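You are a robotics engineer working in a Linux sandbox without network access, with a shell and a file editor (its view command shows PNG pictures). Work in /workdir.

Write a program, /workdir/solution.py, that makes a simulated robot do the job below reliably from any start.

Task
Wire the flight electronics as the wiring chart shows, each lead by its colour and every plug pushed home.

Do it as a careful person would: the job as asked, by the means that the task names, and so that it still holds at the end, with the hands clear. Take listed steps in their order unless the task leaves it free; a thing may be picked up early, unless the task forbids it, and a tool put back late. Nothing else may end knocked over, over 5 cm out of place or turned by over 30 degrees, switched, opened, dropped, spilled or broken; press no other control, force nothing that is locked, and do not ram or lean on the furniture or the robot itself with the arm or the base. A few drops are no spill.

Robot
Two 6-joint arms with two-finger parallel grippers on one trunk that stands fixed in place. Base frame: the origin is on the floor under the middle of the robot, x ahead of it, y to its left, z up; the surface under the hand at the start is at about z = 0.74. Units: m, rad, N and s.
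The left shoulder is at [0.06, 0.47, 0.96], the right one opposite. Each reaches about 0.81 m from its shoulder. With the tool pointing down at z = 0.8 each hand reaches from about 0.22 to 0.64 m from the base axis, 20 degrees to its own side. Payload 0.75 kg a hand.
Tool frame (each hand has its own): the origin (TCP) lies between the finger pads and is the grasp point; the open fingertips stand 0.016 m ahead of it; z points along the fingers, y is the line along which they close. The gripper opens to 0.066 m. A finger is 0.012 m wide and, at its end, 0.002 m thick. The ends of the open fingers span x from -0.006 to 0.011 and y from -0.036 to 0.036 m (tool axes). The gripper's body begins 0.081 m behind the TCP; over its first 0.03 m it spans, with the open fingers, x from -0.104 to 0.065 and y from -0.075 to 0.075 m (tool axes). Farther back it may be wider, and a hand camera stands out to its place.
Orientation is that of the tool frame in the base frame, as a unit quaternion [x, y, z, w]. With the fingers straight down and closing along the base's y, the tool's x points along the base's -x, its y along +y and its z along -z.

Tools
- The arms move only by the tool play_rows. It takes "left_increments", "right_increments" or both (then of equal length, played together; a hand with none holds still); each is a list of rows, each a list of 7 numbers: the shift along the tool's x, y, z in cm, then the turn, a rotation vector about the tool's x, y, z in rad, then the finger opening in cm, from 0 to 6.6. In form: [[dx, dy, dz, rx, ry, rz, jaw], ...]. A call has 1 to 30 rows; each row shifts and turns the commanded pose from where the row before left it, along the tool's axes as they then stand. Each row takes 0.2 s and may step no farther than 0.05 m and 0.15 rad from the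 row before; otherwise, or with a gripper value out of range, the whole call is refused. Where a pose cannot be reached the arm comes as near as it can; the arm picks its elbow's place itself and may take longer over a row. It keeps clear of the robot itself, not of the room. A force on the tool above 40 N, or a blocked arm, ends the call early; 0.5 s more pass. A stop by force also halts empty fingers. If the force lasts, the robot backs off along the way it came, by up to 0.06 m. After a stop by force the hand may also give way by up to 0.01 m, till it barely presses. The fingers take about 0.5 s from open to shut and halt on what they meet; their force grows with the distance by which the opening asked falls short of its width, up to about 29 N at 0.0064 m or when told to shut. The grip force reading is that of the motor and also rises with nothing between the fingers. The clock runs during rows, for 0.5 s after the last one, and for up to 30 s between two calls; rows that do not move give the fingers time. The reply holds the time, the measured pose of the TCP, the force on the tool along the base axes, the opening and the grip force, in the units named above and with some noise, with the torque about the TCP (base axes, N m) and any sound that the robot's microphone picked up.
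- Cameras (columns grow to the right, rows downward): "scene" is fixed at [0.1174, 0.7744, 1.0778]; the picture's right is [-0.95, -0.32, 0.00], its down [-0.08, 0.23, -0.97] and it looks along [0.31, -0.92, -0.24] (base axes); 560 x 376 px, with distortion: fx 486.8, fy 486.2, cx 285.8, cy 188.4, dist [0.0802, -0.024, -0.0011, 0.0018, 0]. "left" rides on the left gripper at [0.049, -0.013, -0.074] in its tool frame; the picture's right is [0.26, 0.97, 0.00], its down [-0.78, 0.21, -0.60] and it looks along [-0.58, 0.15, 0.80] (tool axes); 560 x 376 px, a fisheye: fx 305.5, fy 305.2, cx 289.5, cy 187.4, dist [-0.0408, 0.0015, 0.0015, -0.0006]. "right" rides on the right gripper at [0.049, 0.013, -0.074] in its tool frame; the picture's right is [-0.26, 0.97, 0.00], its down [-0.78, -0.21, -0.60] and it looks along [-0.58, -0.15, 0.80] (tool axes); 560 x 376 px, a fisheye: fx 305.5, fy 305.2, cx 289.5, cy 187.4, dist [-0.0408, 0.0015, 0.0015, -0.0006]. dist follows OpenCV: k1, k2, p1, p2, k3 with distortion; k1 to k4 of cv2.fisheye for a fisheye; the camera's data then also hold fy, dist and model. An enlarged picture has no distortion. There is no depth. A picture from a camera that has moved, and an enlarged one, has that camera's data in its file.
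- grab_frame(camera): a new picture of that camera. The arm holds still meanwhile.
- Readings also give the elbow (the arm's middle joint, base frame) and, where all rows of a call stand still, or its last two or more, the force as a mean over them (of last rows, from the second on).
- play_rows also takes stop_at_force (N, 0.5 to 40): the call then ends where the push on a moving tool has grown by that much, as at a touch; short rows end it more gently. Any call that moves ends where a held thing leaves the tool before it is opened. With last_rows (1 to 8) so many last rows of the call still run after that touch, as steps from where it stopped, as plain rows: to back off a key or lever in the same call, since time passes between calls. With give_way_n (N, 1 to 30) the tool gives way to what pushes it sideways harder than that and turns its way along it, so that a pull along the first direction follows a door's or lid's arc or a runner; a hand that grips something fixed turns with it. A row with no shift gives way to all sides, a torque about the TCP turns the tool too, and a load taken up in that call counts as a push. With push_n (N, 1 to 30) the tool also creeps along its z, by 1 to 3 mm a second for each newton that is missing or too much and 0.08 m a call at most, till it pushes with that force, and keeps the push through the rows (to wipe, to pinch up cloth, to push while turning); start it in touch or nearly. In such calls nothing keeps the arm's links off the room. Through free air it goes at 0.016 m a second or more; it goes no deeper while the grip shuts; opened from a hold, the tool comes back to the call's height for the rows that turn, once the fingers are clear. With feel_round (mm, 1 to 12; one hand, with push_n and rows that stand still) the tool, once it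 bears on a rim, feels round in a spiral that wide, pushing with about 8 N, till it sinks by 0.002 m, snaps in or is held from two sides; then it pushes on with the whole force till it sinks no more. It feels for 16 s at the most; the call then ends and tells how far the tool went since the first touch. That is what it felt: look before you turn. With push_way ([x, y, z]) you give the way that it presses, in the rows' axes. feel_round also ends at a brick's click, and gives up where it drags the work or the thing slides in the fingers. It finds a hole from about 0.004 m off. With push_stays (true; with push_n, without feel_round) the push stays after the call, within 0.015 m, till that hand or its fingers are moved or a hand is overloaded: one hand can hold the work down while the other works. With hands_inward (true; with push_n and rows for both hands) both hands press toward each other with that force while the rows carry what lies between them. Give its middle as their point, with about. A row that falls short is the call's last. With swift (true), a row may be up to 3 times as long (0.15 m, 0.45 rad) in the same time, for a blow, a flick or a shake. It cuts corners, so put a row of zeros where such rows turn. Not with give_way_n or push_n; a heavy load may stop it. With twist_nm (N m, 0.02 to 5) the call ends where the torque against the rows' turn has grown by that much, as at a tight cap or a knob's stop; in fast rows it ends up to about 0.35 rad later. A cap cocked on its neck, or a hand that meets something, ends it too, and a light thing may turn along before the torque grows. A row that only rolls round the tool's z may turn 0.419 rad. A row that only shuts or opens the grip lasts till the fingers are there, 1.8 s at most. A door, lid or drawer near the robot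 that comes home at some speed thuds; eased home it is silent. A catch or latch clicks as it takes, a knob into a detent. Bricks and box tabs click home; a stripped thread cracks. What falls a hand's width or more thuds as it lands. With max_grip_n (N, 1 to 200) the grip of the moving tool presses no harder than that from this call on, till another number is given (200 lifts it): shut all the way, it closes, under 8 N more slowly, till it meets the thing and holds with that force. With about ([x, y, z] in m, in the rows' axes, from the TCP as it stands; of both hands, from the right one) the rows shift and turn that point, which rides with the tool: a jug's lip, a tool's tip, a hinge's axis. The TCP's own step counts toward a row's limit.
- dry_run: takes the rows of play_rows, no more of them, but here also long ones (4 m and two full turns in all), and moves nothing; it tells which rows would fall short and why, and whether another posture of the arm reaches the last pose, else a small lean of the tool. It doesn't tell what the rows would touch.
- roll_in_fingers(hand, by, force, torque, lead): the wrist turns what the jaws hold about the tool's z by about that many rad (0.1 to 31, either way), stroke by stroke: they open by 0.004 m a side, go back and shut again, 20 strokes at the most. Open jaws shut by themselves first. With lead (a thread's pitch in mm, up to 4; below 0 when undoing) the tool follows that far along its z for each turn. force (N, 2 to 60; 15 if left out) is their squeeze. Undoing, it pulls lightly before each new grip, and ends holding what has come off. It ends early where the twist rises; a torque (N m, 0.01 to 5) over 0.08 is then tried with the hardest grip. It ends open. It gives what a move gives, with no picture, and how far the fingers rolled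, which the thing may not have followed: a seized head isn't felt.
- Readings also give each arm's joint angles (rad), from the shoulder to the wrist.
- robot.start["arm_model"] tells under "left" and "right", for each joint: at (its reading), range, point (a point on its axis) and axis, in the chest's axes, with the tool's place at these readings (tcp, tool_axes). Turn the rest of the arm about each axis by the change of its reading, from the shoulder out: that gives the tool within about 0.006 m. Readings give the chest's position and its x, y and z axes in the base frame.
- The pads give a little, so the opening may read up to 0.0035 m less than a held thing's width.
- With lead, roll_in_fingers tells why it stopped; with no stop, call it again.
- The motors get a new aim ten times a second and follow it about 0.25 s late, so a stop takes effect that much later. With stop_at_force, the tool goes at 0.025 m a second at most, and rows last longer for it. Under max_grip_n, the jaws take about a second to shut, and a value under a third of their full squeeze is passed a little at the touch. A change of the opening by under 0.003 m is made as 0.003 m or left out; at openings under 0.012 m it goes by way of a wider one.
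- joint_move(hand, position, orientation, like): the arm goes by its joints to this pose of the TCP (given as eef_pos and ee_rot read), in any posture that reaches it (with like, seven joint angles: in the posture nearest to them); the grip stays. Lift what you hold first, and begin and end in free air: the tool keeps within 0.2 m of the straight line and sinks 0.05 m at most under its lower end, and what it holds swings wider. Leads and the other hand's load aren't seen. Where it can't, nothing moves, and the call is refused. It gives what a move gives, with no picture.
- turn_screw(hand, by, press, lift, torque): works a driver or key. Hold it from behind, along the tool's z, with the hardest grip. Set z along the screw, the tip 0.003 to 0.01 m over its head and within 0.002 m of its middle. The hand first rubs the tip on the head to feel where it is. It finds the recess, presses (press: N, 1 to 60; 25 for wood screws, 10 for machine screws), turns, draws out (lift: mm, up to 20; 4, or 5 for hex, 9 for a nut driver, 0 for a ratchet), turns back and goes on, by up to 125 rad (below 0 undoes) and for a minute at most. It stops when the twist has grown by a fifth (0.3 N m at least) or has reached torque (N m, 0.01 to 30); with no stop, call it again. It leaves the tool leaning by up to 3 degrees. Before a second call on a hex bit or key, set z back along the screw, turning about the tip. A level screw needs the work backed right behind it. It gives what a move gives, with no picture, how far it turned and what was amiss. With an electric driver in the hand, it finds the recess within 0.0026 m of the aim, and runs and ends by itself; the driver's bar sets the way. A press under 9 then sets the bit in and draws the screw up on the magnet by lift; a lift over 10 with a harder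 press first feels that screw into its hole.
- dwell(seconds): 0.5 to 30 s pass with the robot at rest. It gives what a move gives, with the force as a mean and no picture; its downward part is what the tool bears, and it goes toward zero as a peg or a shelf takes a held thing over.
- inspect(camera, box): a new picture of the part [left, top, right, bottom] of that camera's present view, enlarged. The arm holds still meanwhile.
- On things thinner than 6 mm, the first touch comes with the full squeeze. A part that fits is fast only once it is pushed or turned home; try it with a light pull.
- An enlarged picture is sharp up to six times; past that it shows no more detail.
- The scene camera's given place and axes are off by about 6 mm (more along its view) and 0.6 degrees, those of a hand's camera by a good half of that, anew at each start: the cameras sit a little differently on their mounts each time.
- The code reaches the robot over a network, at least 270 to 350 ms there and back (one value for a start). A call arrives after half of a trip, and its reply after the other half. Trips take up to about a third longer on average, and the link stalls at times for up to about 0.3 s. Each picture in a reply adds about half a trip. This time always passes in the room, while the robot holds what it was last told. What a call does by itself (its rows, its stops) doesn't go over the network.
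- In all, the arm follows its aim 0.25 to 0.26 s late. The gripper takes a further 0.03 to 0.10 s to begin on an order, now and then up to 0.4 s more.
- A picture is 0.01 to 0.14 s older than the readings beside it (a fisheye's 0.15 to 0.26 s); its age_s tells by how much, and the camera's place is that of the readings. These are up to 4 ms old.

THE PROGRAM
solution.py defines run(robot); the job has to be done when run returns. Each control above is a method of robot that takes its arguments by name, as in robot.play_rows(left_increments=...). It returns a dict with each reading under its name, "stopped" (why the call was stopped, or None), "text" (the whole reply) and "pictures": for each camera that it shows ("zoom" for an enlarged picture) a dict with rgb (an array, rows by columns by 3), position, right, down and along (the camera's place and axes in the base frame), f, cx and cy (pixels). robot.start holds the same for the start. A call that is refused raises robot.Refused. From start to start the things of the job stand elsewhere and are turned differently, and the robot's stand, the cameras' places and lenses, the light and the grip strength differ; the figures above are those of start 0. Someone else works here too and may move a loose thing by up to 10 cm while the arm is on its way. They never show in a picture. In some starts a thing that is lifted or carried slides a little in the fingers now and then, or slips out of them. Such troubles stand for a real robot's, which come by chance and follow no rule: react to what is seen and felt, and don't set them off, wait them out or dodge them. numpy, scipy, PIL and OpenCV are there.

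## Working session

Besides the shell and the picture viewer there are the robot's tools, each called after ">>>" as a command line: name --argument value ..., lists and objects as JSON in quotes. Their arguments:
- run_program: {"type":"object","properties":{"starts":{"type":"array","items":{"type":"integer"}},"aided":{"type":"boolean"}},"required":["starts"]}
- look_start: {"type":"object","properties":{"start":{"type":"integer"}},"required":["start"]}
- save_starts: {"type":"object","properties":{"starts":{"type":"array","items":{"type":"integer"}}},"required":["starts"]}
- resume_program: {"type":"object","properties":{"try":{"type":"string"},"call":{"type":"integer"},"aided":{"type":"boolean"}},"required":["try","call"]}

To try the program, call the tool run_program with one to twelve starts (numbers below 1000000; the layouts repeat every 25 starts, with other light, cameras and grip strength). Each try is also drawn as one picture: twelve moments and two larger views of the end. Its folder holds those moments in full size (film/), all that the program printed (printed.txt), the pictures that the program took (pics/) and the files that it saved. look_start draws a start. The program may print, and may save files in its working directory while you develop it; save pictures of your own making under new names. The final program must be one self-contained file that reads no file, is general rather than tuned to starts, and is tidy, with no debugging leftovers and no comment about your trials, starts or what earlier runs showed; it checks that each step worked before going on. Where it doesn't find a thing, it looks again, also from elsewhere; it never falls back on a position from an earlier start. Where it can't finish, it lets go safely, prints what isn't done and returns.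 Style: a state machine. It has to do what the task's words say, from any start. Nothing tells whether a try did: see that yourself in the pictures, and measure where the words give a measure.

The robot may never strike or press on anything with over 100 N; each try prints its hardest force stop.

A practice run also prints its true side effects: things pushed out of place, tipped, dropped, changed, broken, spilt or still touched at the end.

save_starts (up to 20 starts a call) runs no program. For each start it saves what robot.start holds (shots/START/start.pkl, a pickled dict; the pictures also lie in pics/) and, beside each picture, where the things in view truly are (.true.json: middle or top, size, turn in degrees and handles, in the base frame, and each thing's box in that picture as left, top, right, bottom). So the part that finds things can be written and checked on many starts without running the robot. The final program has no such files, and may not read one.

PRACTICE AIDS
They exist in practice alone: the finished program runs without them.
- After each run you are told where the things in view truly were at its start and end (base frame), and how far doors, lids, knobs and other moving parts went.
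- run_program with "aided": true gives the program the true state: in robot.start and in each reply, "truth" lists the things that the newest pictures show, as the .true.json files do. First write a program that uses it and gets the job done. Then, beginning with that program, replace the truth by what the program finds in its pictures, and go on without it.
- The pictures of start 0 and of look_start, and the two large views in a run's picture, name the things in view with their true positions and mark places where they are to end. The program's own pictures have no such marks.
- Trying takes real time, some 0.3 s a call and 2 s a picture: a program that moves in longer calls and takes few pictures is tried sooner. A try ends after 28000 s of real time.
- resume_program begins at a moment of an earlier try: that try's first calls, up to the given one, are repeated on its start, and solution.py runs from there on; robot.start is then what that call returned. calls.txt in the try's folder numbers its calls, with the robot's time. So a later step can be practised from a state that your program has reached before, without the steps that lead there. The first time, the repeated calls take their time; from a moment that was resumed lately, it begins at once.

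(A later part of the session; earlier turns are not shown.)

>>> run_program --starts '[90,92,93,95,96,99,105,101,108,110,107,122]'

```text
start 90: the program ran to its end; ended at 1001 s after 606 calls; force stops 0; side effects: none; picture: runs/032_start90/film.png
truly, at the start (base frame, m): green lead middle [0.383, 0.021, 0.742]; green plug middle [0.509, 0.017, 0.745], turned -105.0 degrees; green plug middle [0.494, -0.037, 0.745], turned -105.0 degrees; blue lead middle [0.344, 0.147, 0.742]; blue plug middle [0.465, 0.171, 0.745], turned -92.0 degrees; blue plug middle [0.463, 0.115, 0.745], turned -92.0 degrees; red lead middle [0.371, -0.289, 0.742]; red plug middle [0.453, -0.197, 0.746], turned -55.0 degrees; red plug middle [0.485, -0.242, 0.746], turned -55.0 degrees; yellow lead middle [0.337, -0.084, 0.742]; yellow plug middle [0.462, -0.09, 0.746], turned -106.0 degrees; yellow plug middle [0.447, -0.144, 0.746], turned -106.0 degrees; orange lead middle [0.399, -0.536, 0.742]; orange plug middle [0.515, -0.493, 0.746], turned -83.0 degrees; orange plug middle [0.522, -0.548, 0.746], turned -83.0 degrees; white lead middle [0.349, -0.406, 0.742]
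truly, at the end (base frame, m): green lead middle [0.431, 0.082, 0.757]; green plug middle [0.548, 0.17, 0.772], turned -90.0 degrees; green plug middle [0.548, -0.002, 0.772], turned -90.0 degrees; blue lead middle [0.429, 0.032, 0.756]; blue plug middle [0.545, 0.08, 0.772], turned -90.0 degrees; blue plug middle [0.545, -0.044, 0.773], turned -91.0 degrees; red lead middle [0.428, -0.152, 0.755]; red plug middle [0.546, -0.086, 0.772], turned -90.0 degrees; red plug middle [0.545, -0.203, 0.773], turned -90.0 degrees; yellow lead middle [0.439, -0.244, 0.758]; yellow plug middle [0.547, -0.128, 0.772], turned -90.0 degrees; yellow plug middle [0.547, -0.365, 0.772], turned -92.0 degrees; orange lead middle [0.427, -0.275, 0.755]; orange plug middle [0.545, -0.247, 0.773], turned -89.0 degrees; orange plug middle [0.545, -0.322, 0.773], turned -91.0 degrees; white lead middle [0.427, -0.443, 0.757]

start 92: the program ran to its end; ended at 854 s after 508 calls; force stops 1, the hardest at 40 N; side effects: none; picture: runs/032_start92/film.png
truly, at the start (base frame, m): green lead middle [0.353, 0.044, 0.742]; green plug middle [0.456, 0.116, 0.745], turned -68.0 degrees; green plug middle [0.477, 0.064, 0.745], turned -68.0 degrees; blue lead middle [0.344, 0.246, 0.742]; blue plug middle [0.467, 0.231, 0.745], turned -110.0 degrees; blue plug middle [0.447, 0.178, 0.745], turned -110.0 degrees; red lead middle [0.383, -0.258, 0.742]; red plug middle [0.465, -0.167, 0.746], turned -58.0 degrees; red plug middle [0.5, -0.213, 0.746], turned -56.0 degrees; yellow lead middle [0.358, -0.044, 0.742]; yellow plug middle [0.478, -0.007, 0.746], turned -86.0 degrees; yellow plug middle [0.482, -0.063, 0.746], turned -86.0 degrees; orange lead middle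 [0.317, -0.454, 0.742]; orange plug middle [0.424, -0.391, 0.746], turned -73.0 degrees; orange plug middle [0.441, -0.444, 0.746], turned -73.0 degrees; white lead middle [0.365, -0.314, 0.744]
truly, at the end (base frame, m): green lead middle [0.433, 0.118, 0.757]; green plug middle [0.548, 0.22, 0.772], turned -90.0 degrees; green plug middle [0.548, 0.048, 0.772], turned -90.0 degrees; blue lead middle [0.43, 0.085, 0.756]; blue plug middle [0.545, 0.13, 0.772], turned -90.0 degrees; blue plug middle [0.545, 0.006, 0.772], turned -91.0 degrees; red lead middle [0.429, -0.108, 0.754]; red plug middle [0.545, -0.037, 0.771], turned -89.0 degrees; red plug middle [0.545, -0.153, 0.773], turned -90.0 degrees; yellow lead middle [0.439, -0.194, 0.757]; yellow plug middle [0.547, -0.078, 0.772], turned -90.0 degrees; yellow plug middle [0.547, -0.315, 0.772], turned -90.0 degrees; orange lead middle [0.427, -0.225, 0.755]; orange plug middle [0.545, -0.197, 0.773], turned -90.0 degrees; orange plug middle [0.545, -0.272, 0.773], turned -91.0 degrees; white lead middle [0.427, -0.41, 0.756]

start 93: the program ran to its end; ended at 809 s after 467 calls; force stops 0; side effects: none; picture: runs/032_start93/film.png
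truly, at the start (base frame, m): green lead middle [0.388, 0.079, 0.742]; green plug middle [0.514, 0.077, 0.745], turned -104.0 degrees; green plug middle [0.501, 0.023, 0.745], turned -104.0 degrees; blue lead middle [0.392, 0.219, 0.742]; blue plug middle [0.515, 0.206, 0.745], turned -109.0 degrees; blue plug middle [0.496, 0.153, 0.745], turned -109.0 degrees; red lead middle [0.361, -0.172, 0.742]; red plug middle [0.485, -0.177, 0.746], turned -105.0 degrees; red plug middle [0.47, -0.231, 0.746], turned -105.0 degrees; yellow lead middle [0.376, -0.031, 0.742]; yellow plug middle [0.497, -0.064, 0.746], turned -118.0 degrees; yellow plug middle [0.47, -0.113, 0.746], turned -118.0 degrees; orange lead middle [0.265, -0.359, 0.743]; orange plug middle [0.383, -0.389, 0.749], turned -115.0 degrees; orange plug middle [0.368, -0.421, 0.746], turned -114.0 degrees; white lead middle [0.336, -0.367, 0.742]
truly, at the end (base frame, m): green lead middle [0.433, 0.124, 0.756]; green plug middle [0.548, 0.22, 0.772], turned -90.0 degrees; green plug middle [0.548, 0.048, 0.772], turned -91.0 degrees; blue lead middle [0.433, 0.096, 0.756]; blue plug middle [0.545, 0.13, 0.772], turned -90.0 degrees; blue plug middle [0.545, 0.007, 0.772], turned -91.0 degrees; red lead middle [0.428, -0.103, 0.756]; red plug middle [0.545, -0.036, 0.773], turned -90.0 degrees; red plug middle [0.546, -0.153, 0.772], turned -90.0 degrees; yellow lead middle [0.439, -0.196, 0.758]; yellow plug middle [0.547, -0.078, 0.772], turned -90.0 degrees; yellow plug middle [0.547, -0.315, 0.772], turned -90.0 degrees; orange lead middle [0.427, -0.225, 0.755]; orange plug middle [0.545, -0.272, 0.773], turned -90.0 degrees; white lead middle [0.427, -0.41, 0.757]; white plug middle [0.545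, -0.358, 0.773], turned -90.0 degrees

start 95: the program ran to its end; ended at 855 s after 514 calls; force stops 1, the hardest at 40 N; side effects: none; picture: runs/032_start95/film.png
truly, at the start (base frame, m): green lead middle [0.363, 0.101, 0.742]; green plug middle [0.489, 0.108, 0.745], turned -100.0 degrees; green plug middle [0.479, 0.053, 0.745], turned -100.0 degrees; blue lead middle [0.343, 0.196, 0.742]; blue plug middle [0.464, 0.219, 0.745], turned -92.0 degrees; blue plug middle [0.462, 0.163, 0.745], turned -92.0 degrees; red lead middle [0.34, -0.188, 0.742]; red plug middle [0.45, -0.132, 0.746], turned -76.0 degrees; red plug middle [0.464, -0.186, 0.746], turned -76.0 degrees; yellow lead middle [0.324, -0.069, 0.742]; yellow plug middle [0.436, -0.013, 0.746], turned -76.0 degrees; yellow plug middle [0.449, -0.068, 0.746], turned -77.0 degrees; orange lead middle [0.314, -0.47, 0.742]; orange plug middle [0.41, -0.392, 0.746], turned -64.0 degrees; orange plug middle [0.434, -0.442, 0.746], turned -64.0 degrees; white lead middle [0.317, -0.316, 0.742]
truly, at the end (base frame, m): green lead middle [0.433, 0.119, 0.757]; green plug middle [0.548, 0.22, 0.772], turned -90.0 degrees; green plug middle [0.548, 0.048, 0.772], turned -90.0 degrees; blue lead middle [0.431, 0.085, 0.756]; blue plug middle [0.545, 0.13, 0.772], turned -90.0 degrees; blue plug middle [0.545, 0.006, 0.772], turned -90.0 degrees; red lead middle [0.428, -0.103, 0.755]; red plug middle [0.546, -0.036, 0.772], turned -90.0 degrees; yellow lead middle [0.439, -0.196, 0.758]; yellow plug middle [0.547, -0.078, 0.772], turned -90.0 degrees; yellow plug middle [0.548, -0.315, 0.772], turned -90.0 degrees; orange lead middle [0.427, -0.225, 0.755]; orange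 plug middle [0.545, -0.272, 0.773], turned -90.0 degrees; white lead middle [0.427, -0.409, 0.756]; white plug middle [0.545, -0.358, 0.772], turned -90.0 degrees; white plug middle [0.545, -0.445, 0.772], turned -91.0 degrees

start 96: the program ran to its end; ended at 892 s after 535 calls; force stops 2, the hardest at 40 N; side effects: none; picture: runs/032_start96/film.png
truly, at the start (base frame, m): green lead middle [0.373, 0.014, 0.742]; green plug middle [0.487, 0.067, 0.745], turned -78.0 degrees; green plug middle [0.499, 0.012, 0.745], turned -78.0 degrees; blue lead middle [0.375, 0.236, 0.742]; blue plug middle [0.497, 0.218, 0.745], turned -111.0 degrees; blue plug middle [0.476, 0.166, 0.745], turned -111.0 degrees; red lead middle [0.356, -0.231, 0.742]; red plug middle [0.461, -0.166, 0.746], turned -71.0 degrees; red plug middle [0.479, -0.22, 0.746], turned -72.0 degrees; yellow lead middle [0.344, -0.131, 0.742]; yellow plug middle [0.44, -0.05, 0.746], turned -63.0 degrees; yellow plug middle [0.465, -0.1, 0.746], turned -63.0 degrees; orange lead middle [0.374, -0.419, 0.742]; orange plug middle [0.491, -0.38, 0.746], turned -85.0 degrees; orange plug middle [0.497, -0.436, 0.746], turned -85.0 degrees; white lead middle [0.313, -0.287, 0.744]
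truly, at the end (base frame, m): green lead middle [0.431, 0.132, 0.757]; green plug middle [0.548, 0.22, 0.772], turned -90.0 degrees; green plug middle [0.548, 0.048, 0.772], turned -90.0 degrees; blue lead middle [0.429, 0.084, 0.754]; blue plug middle [0.545, 0.13, 0.772], turned -90.0 degrees; blue plug middle [0.545, 0.006, 0.771], turned -91.0 degrees; red lead middle [0.428, -0.103, 0.755]; red plug middle [0.546, -0.036, 0.772], turned -90.0 degrees; red plug middle [0.545, -0.153, 0.772], turned -90.0 degrees; yellow lead middle [0.439, -0.196, 0.759]; yellow plug middle [0.547, -0.078, 0.772], turned -90.0 degrees; yellow plug middle [0.547, -0.316, 0.772], turned -89.0 degrees; orange lead middle [0.427, -0.226, 0.756]; orange plug middle [0.545, -0.197, 0.773], turned -90.0 degrees; orange plug middle [0.545, -0.272, 0.773], turned -89.0 degrees; white lead middle [0.427, -0.409, 0.756]

start 99: the program ran to its end; ended at 899 s after 572 calls; force stops 1, the hardest at 40 N; side effects: none; picture: runs/032_start99/film.png
truly, at the start (base frame, m): green lead middle [0.35, 0.056, 0.742]; green plug middle [0.458, 0.121, 0.745], turned -72.0 degrees; green plug middle [0.475, 0.067, 0.745], turned -72.0 degrees; blue lead middle [0.349, 0.253, 0.742]; blue plug middle [0.469, 0.223, 0.745], turned -117.0 degrees; blue plug middle [0.443, 0.173, 0.745], turned -117.0 degrees; red lead middle [0.294, -0.195, 0.742]; red plug middle [0.404, -0.139, 0.746], turned -76.0 degrees; red plug middle [0.418, -0.193, 0.746], turned -76.0 degrees; yellow lead middle [0.378, -0.063, 0.742]; yellow plug middle [0.503, -0.045, 0.746], turned -95.0 degrees; yellow plug middle [0.498, -0.101, 0.746], turned -95.0 degrees; orange lead middle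 [0.36, -0.47, 0.742]; orange plug middle [0.464, -0.402, 0.746], turned -70.0 degrees; orange plug middle [0.483, -0.454, 0.746], turned -70.0 degrees; white lead middle [0.366, -0.272, 0.742]
truly, at the end (base frame, m): green lead middle [0.431, 0.132, 0.757]; green plug middle [0.548, 0.22, 0.772], turned -91.0 degrees; green plug middle [0.548, 0.048, 0.772], turned -90.0 degrees; blue lead middle [0.43, 0.083, 0.755]; blue plug middle [0.545, 0.13, 0.772], turned -90.0 degrees; blue plug middle [0.545, 0.006, 0.772], turned -90.0 degrees; red lead middle [0.428, -0.105, 0.755]; red plug middle [0.546, -0.036, 0.772], turned -89.0 degrees; red plug middle [0.545, -0.153, 0.773], turned -90.0 degrees; yellow lead middle [0.439, -0.196, 0.758]; yellow plug middle [0.547, -0.079, 0.772], turned -90.0 degrees; yellow plug middle [0.547, -0.315, 0.772], turned -90.0 degrees; orange lead middle [0.427, -0.228, 0.755]; orange plug middle [0.545, -0.197, 0.772], turned -90.0 degrees; white lead middle [0.427, -0.409, 0.757]; white plug middle [0.545, -0.445, 0.773], turned -90.0 degrees

start 105: the program ran to its end; ended at 945 s after 588 calls; force stops 0; side effects: none; picture: runs/032_start105/film.png
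truly, at the start (base frame, m): green lead middle [0.269, 0.072, 0.742]; green plug middle [0.394, 0.07, 0.745], turned -104.0 degrees; green plug middle [0.381, 0.015, 0.745], turned -104.0 degrees; blue lead middle [0.289, 0.179, 0.742]; blue plug middle [0.404, 0.224, 0.745], turned -82.0 degrees; blue plug middle [0.412, 0.169, 0.745], turned -82.0 degrees; red lead middle [0.275, -0.168, 0.742]; red plug middle [0.397, -0.147, 0.746], turned -93.0 degrees; red plug middle [0.394, -0.203, 0.746], turned -93.0 degrees; yellow lead middle [0.337, -0.107, 0.742]; yellow plug middle [0.445, -0.071, 0.746], turned -68.0 degrees; yellow plug middle [0.466, -0.123, 0.746], turned -68.0 degrees; orange lead middle [0.342, -0.454, 0.742]; orange plug middle [0.446, -0.387, 0.746], turned -70.0 degrees; orange plug middle [0.465, -0.439, 0.746], turned -70.0 degrees; white lead middle [0.299, -0.335, 0.742]
truly, at the end (base frame, m): green lead middle [0.383, 0.122, 0.756]; green plug middle [0.498, 0.22, 0.772], turned -90.0 degrees; green plug middle [0.498, 0.048, 0.772], turned -90.0 degrees; blue lead middle [0.382, 0.092, 0.755]; blue plug middle [0.495, 0.13, 0.772], turned -90.0 degrees; blue plug middle [0.495, 0.006, 0.772], turned -90.0 degrees; red lead middle [0.382, -0.116, 0.754]; red plug middle [0.496, -0.036, 0.772], turned -90.0 degrees; red plug middle [0.495, -0.153, 0.773], turned -91.0 degrees; yellow lead middle [0.391, -0.185, 0.758]; yellow plug middle [0.497, -0.078, 0.773], turned -90.0 degrees; yellow plug middle [0.497, -0.314, 0.772], turned -93.0 degrees; orange lead middle [0.377, -0.226, 0.755]; orange plug middle [0.495, -0.197, 0.772], turned -90.0 degrees; orange plug middle [0.495, -0.272, 0.773], turned -90.0 degrees; white lead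 middle [0.377, -0.409, 0.757]

start 101: the program ran to its end; ended at 1102 s after 620 calls; force stops 1, the hardest at 40 N; side effects: none; picture: runs/032_start101/film.png
truly, at the start (base frame, m): green lead middle [0.329, 0.026, 0.743]; green plug middle [0.454, 0.081, 0.745], turned -76.0 degrees; green plug middle [0.441, 0.023, 0.746], turned -69.0 degrees; blue lead middle [0.386, 0.228, 0.742]; blue plug middle [0.508, 0.244, 0.745], turned -96.0 degrees; blue plug middle [0.503, 0.188, 0.745], turned -96.0 degrees; red lead middle [0.381, -0.145, 0.743]; red plug middle [0.503, -0.153, 0.746], turned -108.0 degrees; red plug middle [0.486, -0.206, 0.746], turned -108.0 degrees; yellow lead middle [0.392, -0.042, 0.743]; yellow plug middle [0.512, -0.013, 0.746], turned -86.0 degrees; yellow plug middle [0.517, -0.067, 0.746], turned -91.0 degrees; orange lead middle [0.346, -0.382, 0.742]; orange plug middle [0.467, -0.36, 0.746], turned -93.0 degrees; orange plug middle [0.465, -0.416, 0.746], turned -93.0 degrees; white lead middle [0.283, -0.205, 0.742]
truly, at the end (base frame, m): green lead middle [0.431, 0.132, 0.757]; green plug middle [0.548, 0.22, 0.772], turned -90.0 degrees; green plug middle [0.546, 0.048, 0.772], turned -90.0 degrees; blue lead middle [0.429, 0.082, 0.755]; blue plug middle [0.545, 0.13, 0.772], turned -90.0 degrees; blue plug middle [0.545, 0.006, 0.772], turned -91.0 degrees; red lead middle [0.43, -0.11, 0.755]; red plug middle [0.546, -0.036, 0.772], turned -90.0 degrees; red plug middle [0.546, -0.153, 0.772], turned -89.0 degrees; yellow lead middle [0.44, -0.194, 0.757]; yellow plug middle [0.547, -0.078, 0.772], turned -90.0 degrees; yellow plug middle [0.547, -0.315, 0.772], turned -90.0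 degrees; orange lead middle [0.427, -0.226, 0.754]; orange plug middle [0.546, -0.197, 0.772], turned -89.0 degrees; orange plug middle [0.546, -0.272, 0.773], turned -89.0 degrees; white lead middle [0.427, -0.41, 0.756]

start 108: the program ran to its end; ended at 1128 s after 629 calls; force stops 1, the hardest at 40 N; side effects: none; picture: runs/032_start108/film.png
truly, at the start (base frame, m): green lead middle [0.386, 0.091, 0.742]; green plug middle [0.507, 0.124, 0.745], turned -88.0 degrees; green plug middle [0.509, 0.068, 0.745], turned -88.0 degrees; blue lead middle [0.345, 0.177, 0.742]; blue plug middle [0.463, 0.213, 0.745], turned -86.0 degrees; blue plug middle [0.467, 0.157, 0.745], turned -86.0 degrees; red lead middle [0.36, -0.166, 0.743]; red plug middle [0.481, -0.165, 0.746], turned -99.0 degrees; red plug middle [0.473, -0.219, 0.746], turned -104.0 degrees; yellow lead middle [0.366, -0.076, 0.743]; yellow plug middle [0.47, -0.006, 0.746], turned -69.0 degrees; yellow plug middle [0.489, -0.058, 0.746], turned -72.0 degrees; orange lead middle [0.388, -0.377, 0.743]; orange plug middle [0.506, -0.36, 0.746], turned -93.0 degrees; orange plug middle [0.51, -0.417, 0.746], turned -97.0 degrees; white lead middle [0.368, -0.303, 0.743]
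truly, at the end (base frame, m): green lead middle [0.431, 0.132, 0.757]; green plug middle [0.548, 0.22, 0.772], turned -90.0 degrees; green plug middle [0.548, 0.048, 0.772], turned -90.0 degrees; blue lead middle [0.429, 0.078, 0.755]; blue plug middle [0.545, 0.13, 0.772], turned -90.0 degrees; blue plug middle [0.545, 0.006, 0.772], turned -90.0 degrees; red lead middle [0.432, -0.112, 0.755]; red plug middle [0.545, -0.036, 0.773], turned -90.0 degrees; red plug middle [0.546, -0.153, 0.773], turned -89.0 degrees; yellow lead middle [0.443, -0.181, 0.757]; yellow plug middle [0.547, -0.078, 0.772], turned -90.0 degrees; yellow plug middle [0.547, -0.315, 0.772], turned -90.0 degrees; orange lead middle [0.427, -0.226, 0.756]; orange plug middle [0.546, -0.197, 0.772], turned -89.0 degrees; white lead middle [0.427, -0.41, 0.756]; white plug middle [0.545, -0.358, 0.773], turned -90.0 degrees

start 110: the program ran to its end; ended at 1258 s after 674 calls; force stops 0; side effects: none; picture: runs/032_start110/film.png
truly, at the start (base frame, m): green lead middle [0.276, 0.086, 0.743]; green plug middle [0.399, 0.057, 0.745], turned -117.0 degrees; green plug middle [0.373, 0.007, 0.745], turned -117.0 degrees; blue lead middle [0.284, 0.143, 0.743]; blue plug middle [0.385, 0.211, 0.745], turned -72.0 degrees; blue plug middle [0.407, 0.159, 0.745], turned -67.0 degrees; red lead middle [0.271, -0.193, 0.742]; red plug middle [0.366, -0.114, 0.746], turned -63.0 degrees; red plug middle [0.391, -0.163, 0.746], turned -63.0 degrees; yellow lead middle [0.343, -0.049, 0.742]; yellow plug middle [0.466, -0.026, 0.746], turned -92.0 degrees; yellow plug middle [0.464, -0.082, 0.746], turned -92.0 degrees; orange lead middle [0.265, -0.371, 0.744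]; orange plug middle [0.386, -0.41, 0.746], turned -122.0 degrees; orange plug middle [0.351, -0.457, 0.746], turned -119.0 degrees; white lead middle [0.328, -0.387, 0.743]
truly, at the end (base frame, m): green lead middle [0.383, 0.119, 0.757]; green plug middle [0.497, 0.22, 0.772], turned -90.0 degrees; green plug middle [0.498, 0.048, 0.772], turned -90.0 degrees; blue lead middle [0.38, 0.085, 0.756]; blue plug middle [0.495, 0.13, 0.772], turned -90.0 degrees; blue plug middle [0.495, 0.006, 0.772], turned -91.0 degrees; red lead middle [0.383, -0.115, 0.756]; red plug middle [0.496, -0.036, 0.773], turned -90.0 degrees; red plug middle [0.495, -0.153, 0.773], turned -90.0 degrees; yellow lead middle [0.393, -0.181, 0.757]; yellow plug middle [0.497, -0.078, 0.772], turned -90.0 degrees; yellow plug middle [0.497, -0.315, 0.772], turned -90.0 degrees; orange lead middle [0.377, -0.226, 0.757]; orange plug middle [0.495, -0.272, 0.773], turned -90.0 degrees; white lead middle [0.377, -0.41, 0.756]; white plug middle [0.495, -0.358, 0.773], turned -90.0 degrees

start 107: the program ran to its end; ended at 1115 s after 650 calls; force stops 1, the hardest at 40 N; side effects: none; picture: runs/032_start107/film.png
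truly, at the start (base frame, m): green lead middle [0.354, 0.087, 0.742]; green plug middle [0.477, 0.114, 0.745], turned -90.0 degrees; green plug middle [0.477, 0.059, 0.745], turned -90.0 degrees; blue lead middle [0.351, 0.255, 0.742]; blue plug middle [0.471, 0.226, 0.745], turned -117.0 degrees; blue plug middle [0.445, 0.176, 0.745], turned -117.0 degrees; red lead middle [0.304, -0.188, 0.744]; red plug middle [0.413, -0.127, 0.746], turned -73.0 degrees; red plug middle [0.427, -0.185, 0.746], turned -75.0 degrees; yellow lead middle [0.392, -0.109, 0.742]; yellow plug middle [0.514, -0.082, 0.746], turned -91.0 degrees; yellow plug middle [0.514, -0.138, 0.746], turned -90.0 degrees; orange lead middle [0.328, -0.459, 0.742]; orange plug middle [0.405, -0.362, 0.746], turned -51.0 degrees; orange plug middle [0.44, -0.406, 0.746], turned -51.0 degrees; white lead middle [0.272, -0.206, 0.744]
truly, at the end (base frame, m): green lead middle [0.433, 0.119, 0.756]; green plug middle [0.548, 0.22, 0.772], turned -90.0 degrees; green plug middle [0.548, 0.048, 0.772], turned -90.0 degrees; blue lead middle [0.43, 0.086, 0.755]; blue plug middle [0.545, 0.13, 0.772], turned -90.0 degrees; blue plug middle [0.544, 0.007, 0.772], turned -91.0 degrees; red lead middle [0.428, -0.104, 0.755]; red plug middle [0.546, -0.036, 0.772], turned -89.0 degrees; red plug middle [0.546, -0.153, 0.773], turned -90.0 degrees; yellow lead middle [0.439, -0.196, 0.758]; yellow plug middle [0.547, -0.078, 0.772], turned -90.0 degrees; yellow plug middle [0.547, -0.315, 0.772], turned -90.0 degrees; orange lead middle [0.427, -0.225, 0.755]; orange plug middle [0.545, -0.197, 0.773], turned -90.0 degrees; orange plug middle [0.545, -0.272, 0.773], turned -91.0 degrees; white lead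 middle [0.427, -0.409, 0.757]

start 122: the program ran to its end; ended at 942 s after 529 calls; force stops 0; side effects: none; picture: runs/032_start122/film.png
truly, at the start (base frame, m): green lead middle [0.366, 0.078, 0.743]; green plug middle [0.489, 0.114, 0.745], turned -93.0 degrees; green plug middle [0.486, 0.059, 0.745], turned -93.0 degrees; blue lead middle [0.276, 0.07, 0.742]; blue plug middle [0.386, 0.126, 0.745], turned -76.0 degrees; blue plug middle [0.4, 0.072, 0.745], turned -76.0 degrees; red lead middle [0.367, -0.174, 0.745]; red plug middle [0.485, -0.177, 0.746], turned -101.0 degrees; red plug middle [0.482, -0.227, 0.746], turned -106.0 degrees; yellow lead middle [0.385, -0.102, 0.742]; yellow plug middle [0.503, -0.053, 0.746], turned -79.0 degrees; yellow plug middle [0.508, -0.108, 0.746], turned -83.0 degrees; orange lead middle [0.362, -0.404, 0.742]; orange plug middle [0.484, -0.421, 0.746], turned -111.0 degrees; orange plug middle [0.465, -0.473, 0.746], turned -111.0 degrees; white lead middle [0.394, -0.245, 0.742]
truly, at the end (base frame, m): green lead middle [0.434, 0.117, 0.756]; green plug middle [0.548, 0.22, 0.772], turned -90.0 degrees; green plug middle [0.548, 0.048, 0.772], turned -90.0 degrees; blue lead middle [0.431, 0.089, 0.755]; blue plug middle [0.545, 0.13, 0.772], turned -90.0 degrees; blue plug middle [0.546, 0.006, 0.772], turned -90.0 degrees; red lead middle [0.429, -0.108, 0.753]; red plug middle [0.545, -0.036, 0.772], turned -89.0 degrees; red plug middle [0.545, -0.154, 0.772], turned -89.0 degrees; yellow lead middle [0.439, -0.194, 0.757]; yellow plug middle [0.547, -0.079, 0.772], turned -89.0 degrees; yellow plug middle [0.547, -0.315, 0.772], turned -90.0 degrees; orange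 lead middle [0.427, -0.227, 0.754]; orange plug middle [0.545, -0.197, 0.773], turned -89.0 degrees; orange plug middle [0.545, -0.272, 0.773], turned -90.0 degrees; white lead middle [0.427, -0.41, 0.757]
```

```bash
cd /workdir; for d in runs/032_*; do echo $d $(cat $d/printed.txt | tr '\n' ' ' | cut -c1-200); done | grep -i done; python3 sm.py '032_*' odd | cut -c1-230 | grep -v -E "TW|^ sea|^$" | head -90
```

```text
##### runs/032_start101
234 blue FC GPS: |G236 l35/18 s16.9 w15.9 p- p P21:7.2 <snap> P23:9.0 gap(-0.0,9.1)
301 green FC RANGE: |G303 l25/18 s19.9 w9.6 p P21:7.7 <F40> gap(6.2,10.0)
331 green FC RANGE (retake): gap(5.8,9.4) w9.6 P19:9.5 gap(3.7,9.7)
349 green FC RANGE (retake): gap(3.8,9.7) w9.4 P21:12.2 <snap> gap(1.1,9.7)
562 yellow VR LINK: |G564 r15/18 s16.9 w15.9 p P21:7.6 <snap> P23:11.1 gap(-0.1,9.9) rev8 gap(FCR 1.4,9.8) rev4 finish
##### runs/032_start105
174 red FC POWER: |G177 r20/18 s19.4c
305 orange VR POWER: |G307 r15/18 s19.4 w10.6 p P27:6.1 gap(4.5,9.6)
337 orange VR POWER (retake): gap(4.3,9.7) w10.7 P21:4.7 <snap> P23:8.5 gap(0.7,9.9)
357 white SC VIDEO: |G359 r15/18 s9.3 w17.8 p P27:5.1 gap(2.3,9.7)
389 white SC VIDEO (retake): gap(2.6,8.5) w17.9 P13:7.0 <snap> P15:8.5 gap(-0.2,9.7)
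435 yellow VR LINK: |G437 r15/18 s6.9 w15.8 p P27:8.0 gap(4.6,9.8)
467 yellow VR LINK (retake): gap(4.6,9.7) w15.8 P31:10.2 gap(1.6,9.7)
491 yellow VR LINK (retake): gap(1.3,9.7) w15.8 P11:10.3 <snap> P13:11.5 gap(0.0,9.7)
506 yellow FC LINK: |G508 r15/18 s-1.6Rc w15.8
517 yellow FC LINK: |G519 r15/18 s16.9 w15.8 p P17:0.6- p P21:7.8 <snap> P23:11.5 gap(0.1,9.9) rev12 finish
##### runs/032_start107
119 white VR VIDEO (comb): |G121 r15/9 s2.8Rc w17.7
404 yellow VR LINK: |G406 r15/18 s16.9 w15.7 p P17:1.5- p P21:8.0 <snap> P23:10.8 gap(-0.3,9.8)
470 green FC RANGE: |G472 l25/18 s19.9 w9.6 p P21:9.1 gap(4.3,9.8)
499 green FC RANGE (retake): gap(4.6,9.8) w9.6 P15:8.7 <snap> P17:12.7 gap(0.7,9.8)
543 blue FC GPS: |G545 l35/18 s13.9 w15.7 p P21:4.2 <F40> gap(1.6,9.5)
573 blue FC GPS (retake): gap(1.6,9.7) w15.9 P9:7.1 <snap> P11:7.3 gap(1.1,9.7)
587 blue PU DATA: |G589 l15/18 s16.9 w15.7 p- p P17:3.2 <snap> P19:6.8 gap(0.9,9.8) rev12 finish
##### runs/032_start108
464 green RF DATA (aside): |G467 l15/18 s19.9R w9.7 <F40> MISHAP(are from after the stop); the commanded pose is now the measured one /) recover
565 green RF DATA: |G567 l15/18 s19.9 w9.7 p- p P17:9.7 <snap> P19:12.7 gap(-0.4,9.8) rev12 finish
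##### runs/032_start110
59 orange PM 12 V (comb): |G61 r15/18 s18.4R w10.7 course(blue 427 0.76)
##### runs/032_start122
34 blue PU DATA (comb):
241 red FC POWER: |G243 r30/18 s19.4 |G245 r30/18 s-3.1 w10.5 p P15:3.9 <snap> P17:7.3 gap(0.2,9.7)
471 yellow FC LINK: |G473 r20/18 s9.9c w15.7 p P21:7.5 <snap> P23:11.0 gap(0.0,9.7) rev12 finish
##### runs/032_start90
74 blue PU DATA: |G76 l20/18 s16.9 w16.0 p P17:2.2- p P11:2.6 <snap> P13:6.4 gap(0.4,9.7)
112 blue FC GPS: |G114 r25/18 s16.9 w16.0 p- p P13:6.7 <snap> P15:8.2 gap(0.1,9.9)
178 green RF DATA: |G180 l20/18 s19.9 w9.5 p P27:10.7 gap(3.8,9.7)
210 green RF DATA (retake): gap(4.0,9.6) w9.7 P21:10.6 <snap> P23:12.6 gap(-0.6,9.8)
344 orange PM 12 V: |G346 r15/18 s17.9 w10.6 p P27:9.8 gap(3.8,9.7)
376 orange PM 12 V (retake): gap(3.9,9.8) w10.6 P19:4.9 <snap> P21:8.7 gap(-1.0,9.3)
513 yellow VR LINK: |G515 r15/18 s16.9 w16.0 p P17:1.4- p P27:7.9 gap(4.1,9.8)
558 yellow VR LINK (retake): gap(4.3,9.8) w16.0 P21:7.5 <snap> P23:10.0 gap(0.3,9.8) rev12 finish
##### runs/032_start92
58 red FC POWER: |G60 r25/18 s19.4 w10.4 p P15:4.6 <snap> P17:8.7 gap(1.1,9.7)
85 red FC POWER (retake): gap(0.2,9.6)
140 green FC RANGE: |G142 l25/18 s19.9 w9.6 p P19:8.9 <F40> gap(4.4,10.0)
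171 green FC RANGE (retake): gap(4.7,9.8) w9.6 P23:8.8 <snap> P25:13.2 gap(-0.2,9.7)
449 yellow FC LINK: |G451 r20/15 s2.9c w15.9 p P23:7.2 <snap> P25:11.9 gap(-0.1,9.9) rev12 finish
##### runs/032_start93
262 orange PM 12 V: |G264 r15/18 s-1.1 w10.7 p P19:7.1 <snap> P21:8.8 gap(-0.9,9.3)
410 yellow VR LINK: |G412 r15/18 s16.9 w15.8 p P19:7.7 <snap> P21:11.6 gap(0.0,9.9) rev9 gap(PUD 0.9,9.4) rev3 finish
##### runs/032_start95
58 green FC RANGE: |G60 l25/18 s19.9 w9.5 p P19:9.5 <F40> gap(3.8,10.0)
87 green FC RANGE (retake): gap(4.2,10.0) w9.5 P13:8.3 <snap> P15:12.4 gap(-0.5,9.8)
157 blue FC GPS: |G160 l35/18 s14.4 w16.0 p- p P13:3.9 <snap> P15:7.5 gap(-0.6,9.8)
217 red FC POWER: |G220 r30/18 s4.9 w10.7 p P17:4.2 <snap> P19:7.5 gap(1.4,9.8)
248 red FC POWER (retake): gap(1.3,9.5) w10.7 P15:9.1 gap(0.3,9.6)
##### runs/032_start96
58 blue FC GPS: |G60 l35/18 s16.9 w15.9 p P23:5.0 <F40> gap(4.1,10.0)
90 blue FC GPS (retake): gap(3.9,9.8) w16.1 P25:4.7 <snap> P27:7.6 gap(0.3,10.0)
141 green FC RANGE: |G143 l25/18 s19.9 w9.4 p- p P21:7.7 <F40> gap(4.4,9.4)
180 green FC RANGE (retake): gap(4.5,9.7) w9.4 P19:8.5 <snap> P21:12.8 gap(-0.5,9.6)
##### runs/032_start99
185 red FC POWER: |G187 r30/18 s19.4 w10.5 p P23:7.4 <F40,snap> gap(0.9,9.8)
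216 red PM 5 V: |G218 r15/18 s19.4 w10.5 p P17:2.3- p P23:7.5 <snap> P25:9.2 gap(-1.0,8.5)
377 white VR VIDEO: |G379 r15/18 s15.8 w17.7 p P17:1.2- p P19:4.4 <snap> P21:7.5 gap(-0.4,9.7)
419 yellow VR LINK: |G421 r15/18 s14.9 w15.6 p P17:1.8- p P27:9.2 gap(2.1,9.8)
464 yellow VR LINK (retake): gap(2.1,9.7) w15.6 P13:9.9 <snap> P15:11.3 gap(-0.2,9.8)
480 yellow FC LINK: |G482 r25/18 s16.9 w15.6 p P17:1.6- p P27:7.2 gap(5.3,9.7)
525 yellow FC LINK (retake): gap(5.1,9.8) w16.0 P19:9.3 <snap> P21:11.5 gap(0.1,9.7) rev12 finish
```

```bash
cd /workdir; ./tr.sh 032_start101 318 368 'STATE|locate|fix' 170 | cut -c1-170; ./tr.sh 032_start107 560 587 'STATE|locate|fix' 170 | cut -c1-170; cat src/e_arm.py | sed -n 55,132p
```

```text
318 push 7 [2.0 0.2 -0.5 0.1 -0.3 -0.7] [-10.9 5.4 -0.9] rise -0.9
319 push 9 [2.3 0.0 -0.6 0.0 -0.4 -0.6] [-11.2 2.3 -0.5] rise -0.6
320 push 11 [3.0 -0.2 -0.7 -0.1 -0.4 -0.5] [-7.6 -3.1 0.1] rise -0.8
321 push 13 [3.4 -0.3 -0.7 0.0 -0.4 -0.8] [-19.5 9.3 -2.9] rise -0.9
322 push 15 [4.5 -0.1 -0.7 -0.1 -0.4 -1.1] [-16.7 1.0 -3.2] rise -0.9
323 push 17 [6.5 -0.1 0.7 0.0 -0.5 -0.8] [-24.3 11.5 -2.3] rise -1.0
324 push 19 [7.5 -0.5 0.8 -0.1 -0.6 -0.7] [-31.4 15.5 1.0] rise 0.5
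325 push 21 [7.7 -0.8 0.8 -0.2 -0.6 -0.5] [-27.9 11.4 1.6] rise 0.5
326   TEXT t=628 stopped in row 1 (left hand): the force on the tool passed its limit at 40 N (the readings are from after the stop); the commanded pose is now the measur
331 gap FLIGHT COMPUTER RANGE [6.2 10.0] [-6.2 0.0 -0.5 0.8 0.4 0.3]
331 ===== green FLIGHT COMPUTER RANGE (retake)
333 gap FLIGHT COMPUTER RANGE [5.8 9.4] [-5.8 0.0 -0.8 0.4 -0.3 0.4]
334 descended [0.5 -1.1 -0.5 -0.2 -0.4 -0.0]
335 gripped [0.6 -1.6 -0.4 -0.5 -0.4 0.0] width 9.6
336 held [-14.0 1.0 16.7 -1.9 -156.6 0.5] 0.80 tip [6.7 0.1 -0.4 -0.4 -2.0 1.8]
337 leant [7.1 -0.1 -0.5 -0.2 -2.0 2.0] [1.3 -0.9 1.1]
337 firm 7.8
338 push 7 [7.1 -0.3 -1.0 -0.0 -1.8 1.6] [-15.0 9.0 0.6] rise -1.6
339 push 9 [7.3 -0.3 -1.0 -0.3 -1.8 1.5] [-1.3 -9.5 -1.4] rise -2.0
340 push 11 [7.3 -0.5 -1.2 -0.4 -1.8 1.7] [2.5 -17.4 0.5] rise -1.9
341 push 13 [7.8 -0.6 -1.1 -0.4 -1.9 1.4] [-6.6 -8.5 -1.7] rise -2.0
342 push 15 [8.1 -0.5 -1.0 -0.2 -1.7 1.2] [-8.4 -6.9 -4.8] rise -2.0
343 push 17 [8.9 -0.4 0.7 -0.4 -1.5 1.4] [-26.7 12.9 -3.3] rise -1.9
344 push 19 [9.5 -0.8 0.6 -0.5 -1.5 1.3] [-33.7 19.3 -0.4] rise -0.1
349 gap FLIGHT COMPUTER RANGE [3.7 9.7] [-3.7 0.0 -0.3 0.1 0.8 0.2]
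349 ===== green FLIGHT COMPUTER RANGE (retake)
351 gap FLIGHT COMPUTER RANGE [3.8 9.7] [-3.8 0.0 -0.4 0.4 1.5 0.3]
352 descended [-0.1 -1.8 -0.6 -0.0 -0.2 -0.5]
353 gripped [0.1 -1.5 -0.7 -0.3 -0.3 -0.1] width 9.4
354 held [-14.2 0.9 17.6 -1.3 -156.3 0.0] 0.79 tip [9.0 0.2 -0.5 -0.5 -1.4 1.2]
355 leant [9.1 -0.3 -0.6 -0.5 -1.4 1.3] [1.0 -0.4 0.7]
355 firm 7.3
356 push 7 [9.0 -0.3 -1.0 -0.6 -1.2 1.3] [-1.1 -8.4 0.8] rise -1.3
357 push 9 [9.1 -0.5 -1.0 -0.6 -1.2 1.3] [-13.1 3.8 -0.5] rise -1.6
358 push 11 [9.2 -0.5 -0.8 -0.6 -1.3 1.4] [0.1 -14.9 0.0] rise -1.6
359 push 13 [9.4 -0.6 -0.9 -0.6 -1.3 1.2] [-3.2 -11.6 0.4] rise -1.5
360 push 15 [9.5 -0.7 -0.8 -0.4 -1.2 0.8] [-24.7 9.0 -3.2] rise -1.6
361 push 17 [9.8 -0.7 -0.2 -0.6 -1.2 1.3] [-16.0 0.0 -1.9] rise -1.4
362 push 19 [9.9 -0.7 -0.2 -0.5 -1.2 1.0] [-22.8 5.2 -2.5] rise -0.8
363 push 21 [12.2 -0.5 -0.1 -0.6 -1.3 0.9] [-31.1 18.8 -5.0] rise -0.8
364   TEXT t=680  heard: snap
368 gap FLIGHT COMPUTER RANGE [1.1 9.7] [-1.1 0.1 -0.0 0.9 2.9 0.2]
368 order  G0, O0O1, W1W0, Y0Y1
368 ===== green RANGE FINDER DATA 

560 push 7 [0.7 0.9 -0.6 0.0 0.4 0.6] [-19.2 16.0 2.0] rise 0.0
561 push 9 [1.2 0.5 -0.7 0.1 0.4 0.3] [-11.9 4.5 0.7] rise -0.4
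562 push 11 [1.7 0.3 -0.8 0.1 0.4 0.2] [-13.7 2.2 0.5] rise -0.5
563 push 13 [2.1 0.2 -1.0 -0.0 0.4 0.3] [-11.0 -2.4 -1.7] rise -0.6
564 push 15 [2.4 0.1 -1.1 0.1 0.4 -0.0] [-19.1 7.9 -2.1] rise -0.8
565 push 17 [2.5 0.0 -1.0 0.1 0.6 -0.1] [-18.1 5.2 -2.8] rise -0.9
566 push 19 [3.7 -0.1 -1.2 0.1 0.5 -0.0] [-21.1 9.1 -2.1] rise -0.7
567 push 21 [4.2 -0.3 -1.1 0.3 0.5 -0.2] [-23.9 12.1 -4.1] rise -0.9
568   TEXT t=982 stopped in row 1 (left hand): the force on the tool passed its limit at 40 N (the readings are from after the stop); the commanded pose is now the measur
573 gap FLIGHT COMPUTER GPS [1.6 9.5] [-1.6 0.2 0.0 0.3 1.3 -0.8]
573 ===== blue FLIGHT COMPUTER GPS (retake)
575 gap FLIGHT COMPUTER GPS [1.6 9.7] [-1.6 0.3 0.0 0.1 1.2 -0.7]
576 descended [0.1 -2.2 -0.0 -0.3 -0.5 -0.2]
577 gripped [0.2 -0.8 -0.7 -0.2 -0.2 0.1] width 15.9
578 held [-11.6 1.5 21.5 -3.2 -141.7 1.4] 0.69 tip [6.8 1.1 -2.3 0.2 3.1 2.1]
579 leant [6.9 1.3 -2.6 0.1 3.1 2.0] [0.6 -0.3 1.0]
579 firm 7.5
580 push 7 [6.9 1.1 -2.7 0.5 3.5 1.6] [-19.0 16.9 -0.1] rise -1.2
581 push 9 [7.1 1.0 -2.9 0.1 3.6 2.0] [-16.3 8.5 0.7] rise -1.1
582   TEXT t=1003  heard: snap
582 push 11 [7.3 1.1 -3.0 0.3 3.4 1.9] [-12.3 2.3 -1.5] rise -1.3
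587 gap FLIGHT COMPUTER GPS [1.1 9.7] [-1.1 0.2 -0.2 -0.3 0.2 -0.2]
587 order  B0
587 ===== blue POSITIONING UNIT DATA 

            swing = turn(angle * axis)
            frame = frame @ pose(pivot - swing @ pivot, swing)
        tool = frame @ self.zero_tool
        return tool, np.vstack([np.cross(axes, tool[:3, 3] - pivots).T, np.transpose(axes)])

    def solve(self, target, joints):
        """The joint angles near these that come closest to a pose, and the distance left."""
        weights, (low, high) = np.array([1, 1, 1, 0.2, 0.2, 0.2]), self.limits.T
        for _ in range(60):
            tool, slopes = self.forward(joints)
            miss = step_between(tool, target) * weights
            slopes = slopes * weights[:, None]
            pull = slopes.T @ miss
            slopes[:, (joints <= low) & (pull < 0) | (joints >= high) & (pull > 0)] = 0
            change = np.linalg.solve(slopes.T @ slopes + (1e-6 + 0.1 * np.linalg.norm(miss)) * np.eye(6), slopes.T @ miss)
            if np.abs(change).max() < 1e-5:
                break
            joints = np.clip(joints + change * min(1, 0.3 / np.abs(change).max()), low, high)
        return joints, np.linalg.norm(miss)

    def read(self, reply):
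        side = self.side
        self.tool = pose(reply[side + "_eef_pos"], Rotation.from_quat(reply[side + "_ee_rot"]).as_matrix())
        self.joints = self.solve(self.tool, np.array(reply[side + "_joint angles"])[JOINTS])[0]
        self.force = np.array(reply[side + "_contact_force"], float)
        self.width = reply[side + "_gripper_width"]
        self.sounds += [sound for sound in ("snap", "click", "pop") if sound in str(reply.get("heard"))]

    def play(self, aims):
        """Sends the commanded pose through these poses."""
        rows = []
        for before, aim in zip([self.aim] + aims, aims):
            step = inverse(before) @ aim
            row = np.r_[100 * step[:3, 3], turn_of(step[:3, :3])]
            rows.append([*(row * (np.abs(row).max() > 1e-7)).tolist(), 100 * min(self.jaw, OPEN)])
        offsets = self.joints - self.aim_joints
        reply = self.robot.play_rows(**{self.side + "_increments": rows})
        self.read(reply)
        if reply["stopped"]:
            self.aim, self.aim_joints, self.sag = self.tool, self.joints, SAG.copy()
            raise Halted(reply["stopped"])
        if "out of reach" in reply["text"]:
            self.aim_joints = self.joints - offsets
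            self.aim = self.forward(self.aim_joints)[0]
            raise Halted("out of reach")
        self.aim, self.aim_joints = aims[-1], self.solve(aims[-1], self.joints)[0]

    def follow(self, path):
        """Moves the tool, as it is read, through these poses, taking up the joints' play."""
        joints, offsets, aims = self.joints, self.joints - self.aim_joints, []
        marks, sense = joints, np.zeros(6)
        for target in path:
            joints = self.solve(target, joints)[0]
            moved = np.abs(joints - marks) > 0.0006
            sense = np.where(moved, np.sign(joints - marks), sense)
            marks = np.where(moved, joints, marks)
            offsets = np.where(sense == 0, offsets, self.sag - sense * PLAY / 2)
            aim = self.forward(joints - offsets)[0]
            aims += line(aims[-1] if aims else self.aim, aim, 0.048, 0.14)
        before, aims = self.joints, aims + aims[-1:] * SETTLING_ROWS
        for first in range(0, len(aims), 30):
            self.play(aims[first:first + 30])
        offsets = self.joints - self.aim_joints
        shown = np.where((self.joints - before) * sense > 0.002, offsets + sense * PLAY / 2,
                         np.clip(self.sag, offsets - PLAY / 2, offsets + PLAY / 2))
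        self.sag = self.sag + 0.6 * (shown - self.sag)

    def go(self, *targets, stride=0.03):
        path = []
        for target in targets:
            path += line(path[-1] if path else self.tool, target, stride)
        self.follow(path)

    def grip(self, opening):
        self.jaw = opening
        self.play([self.aim] * 2)
```

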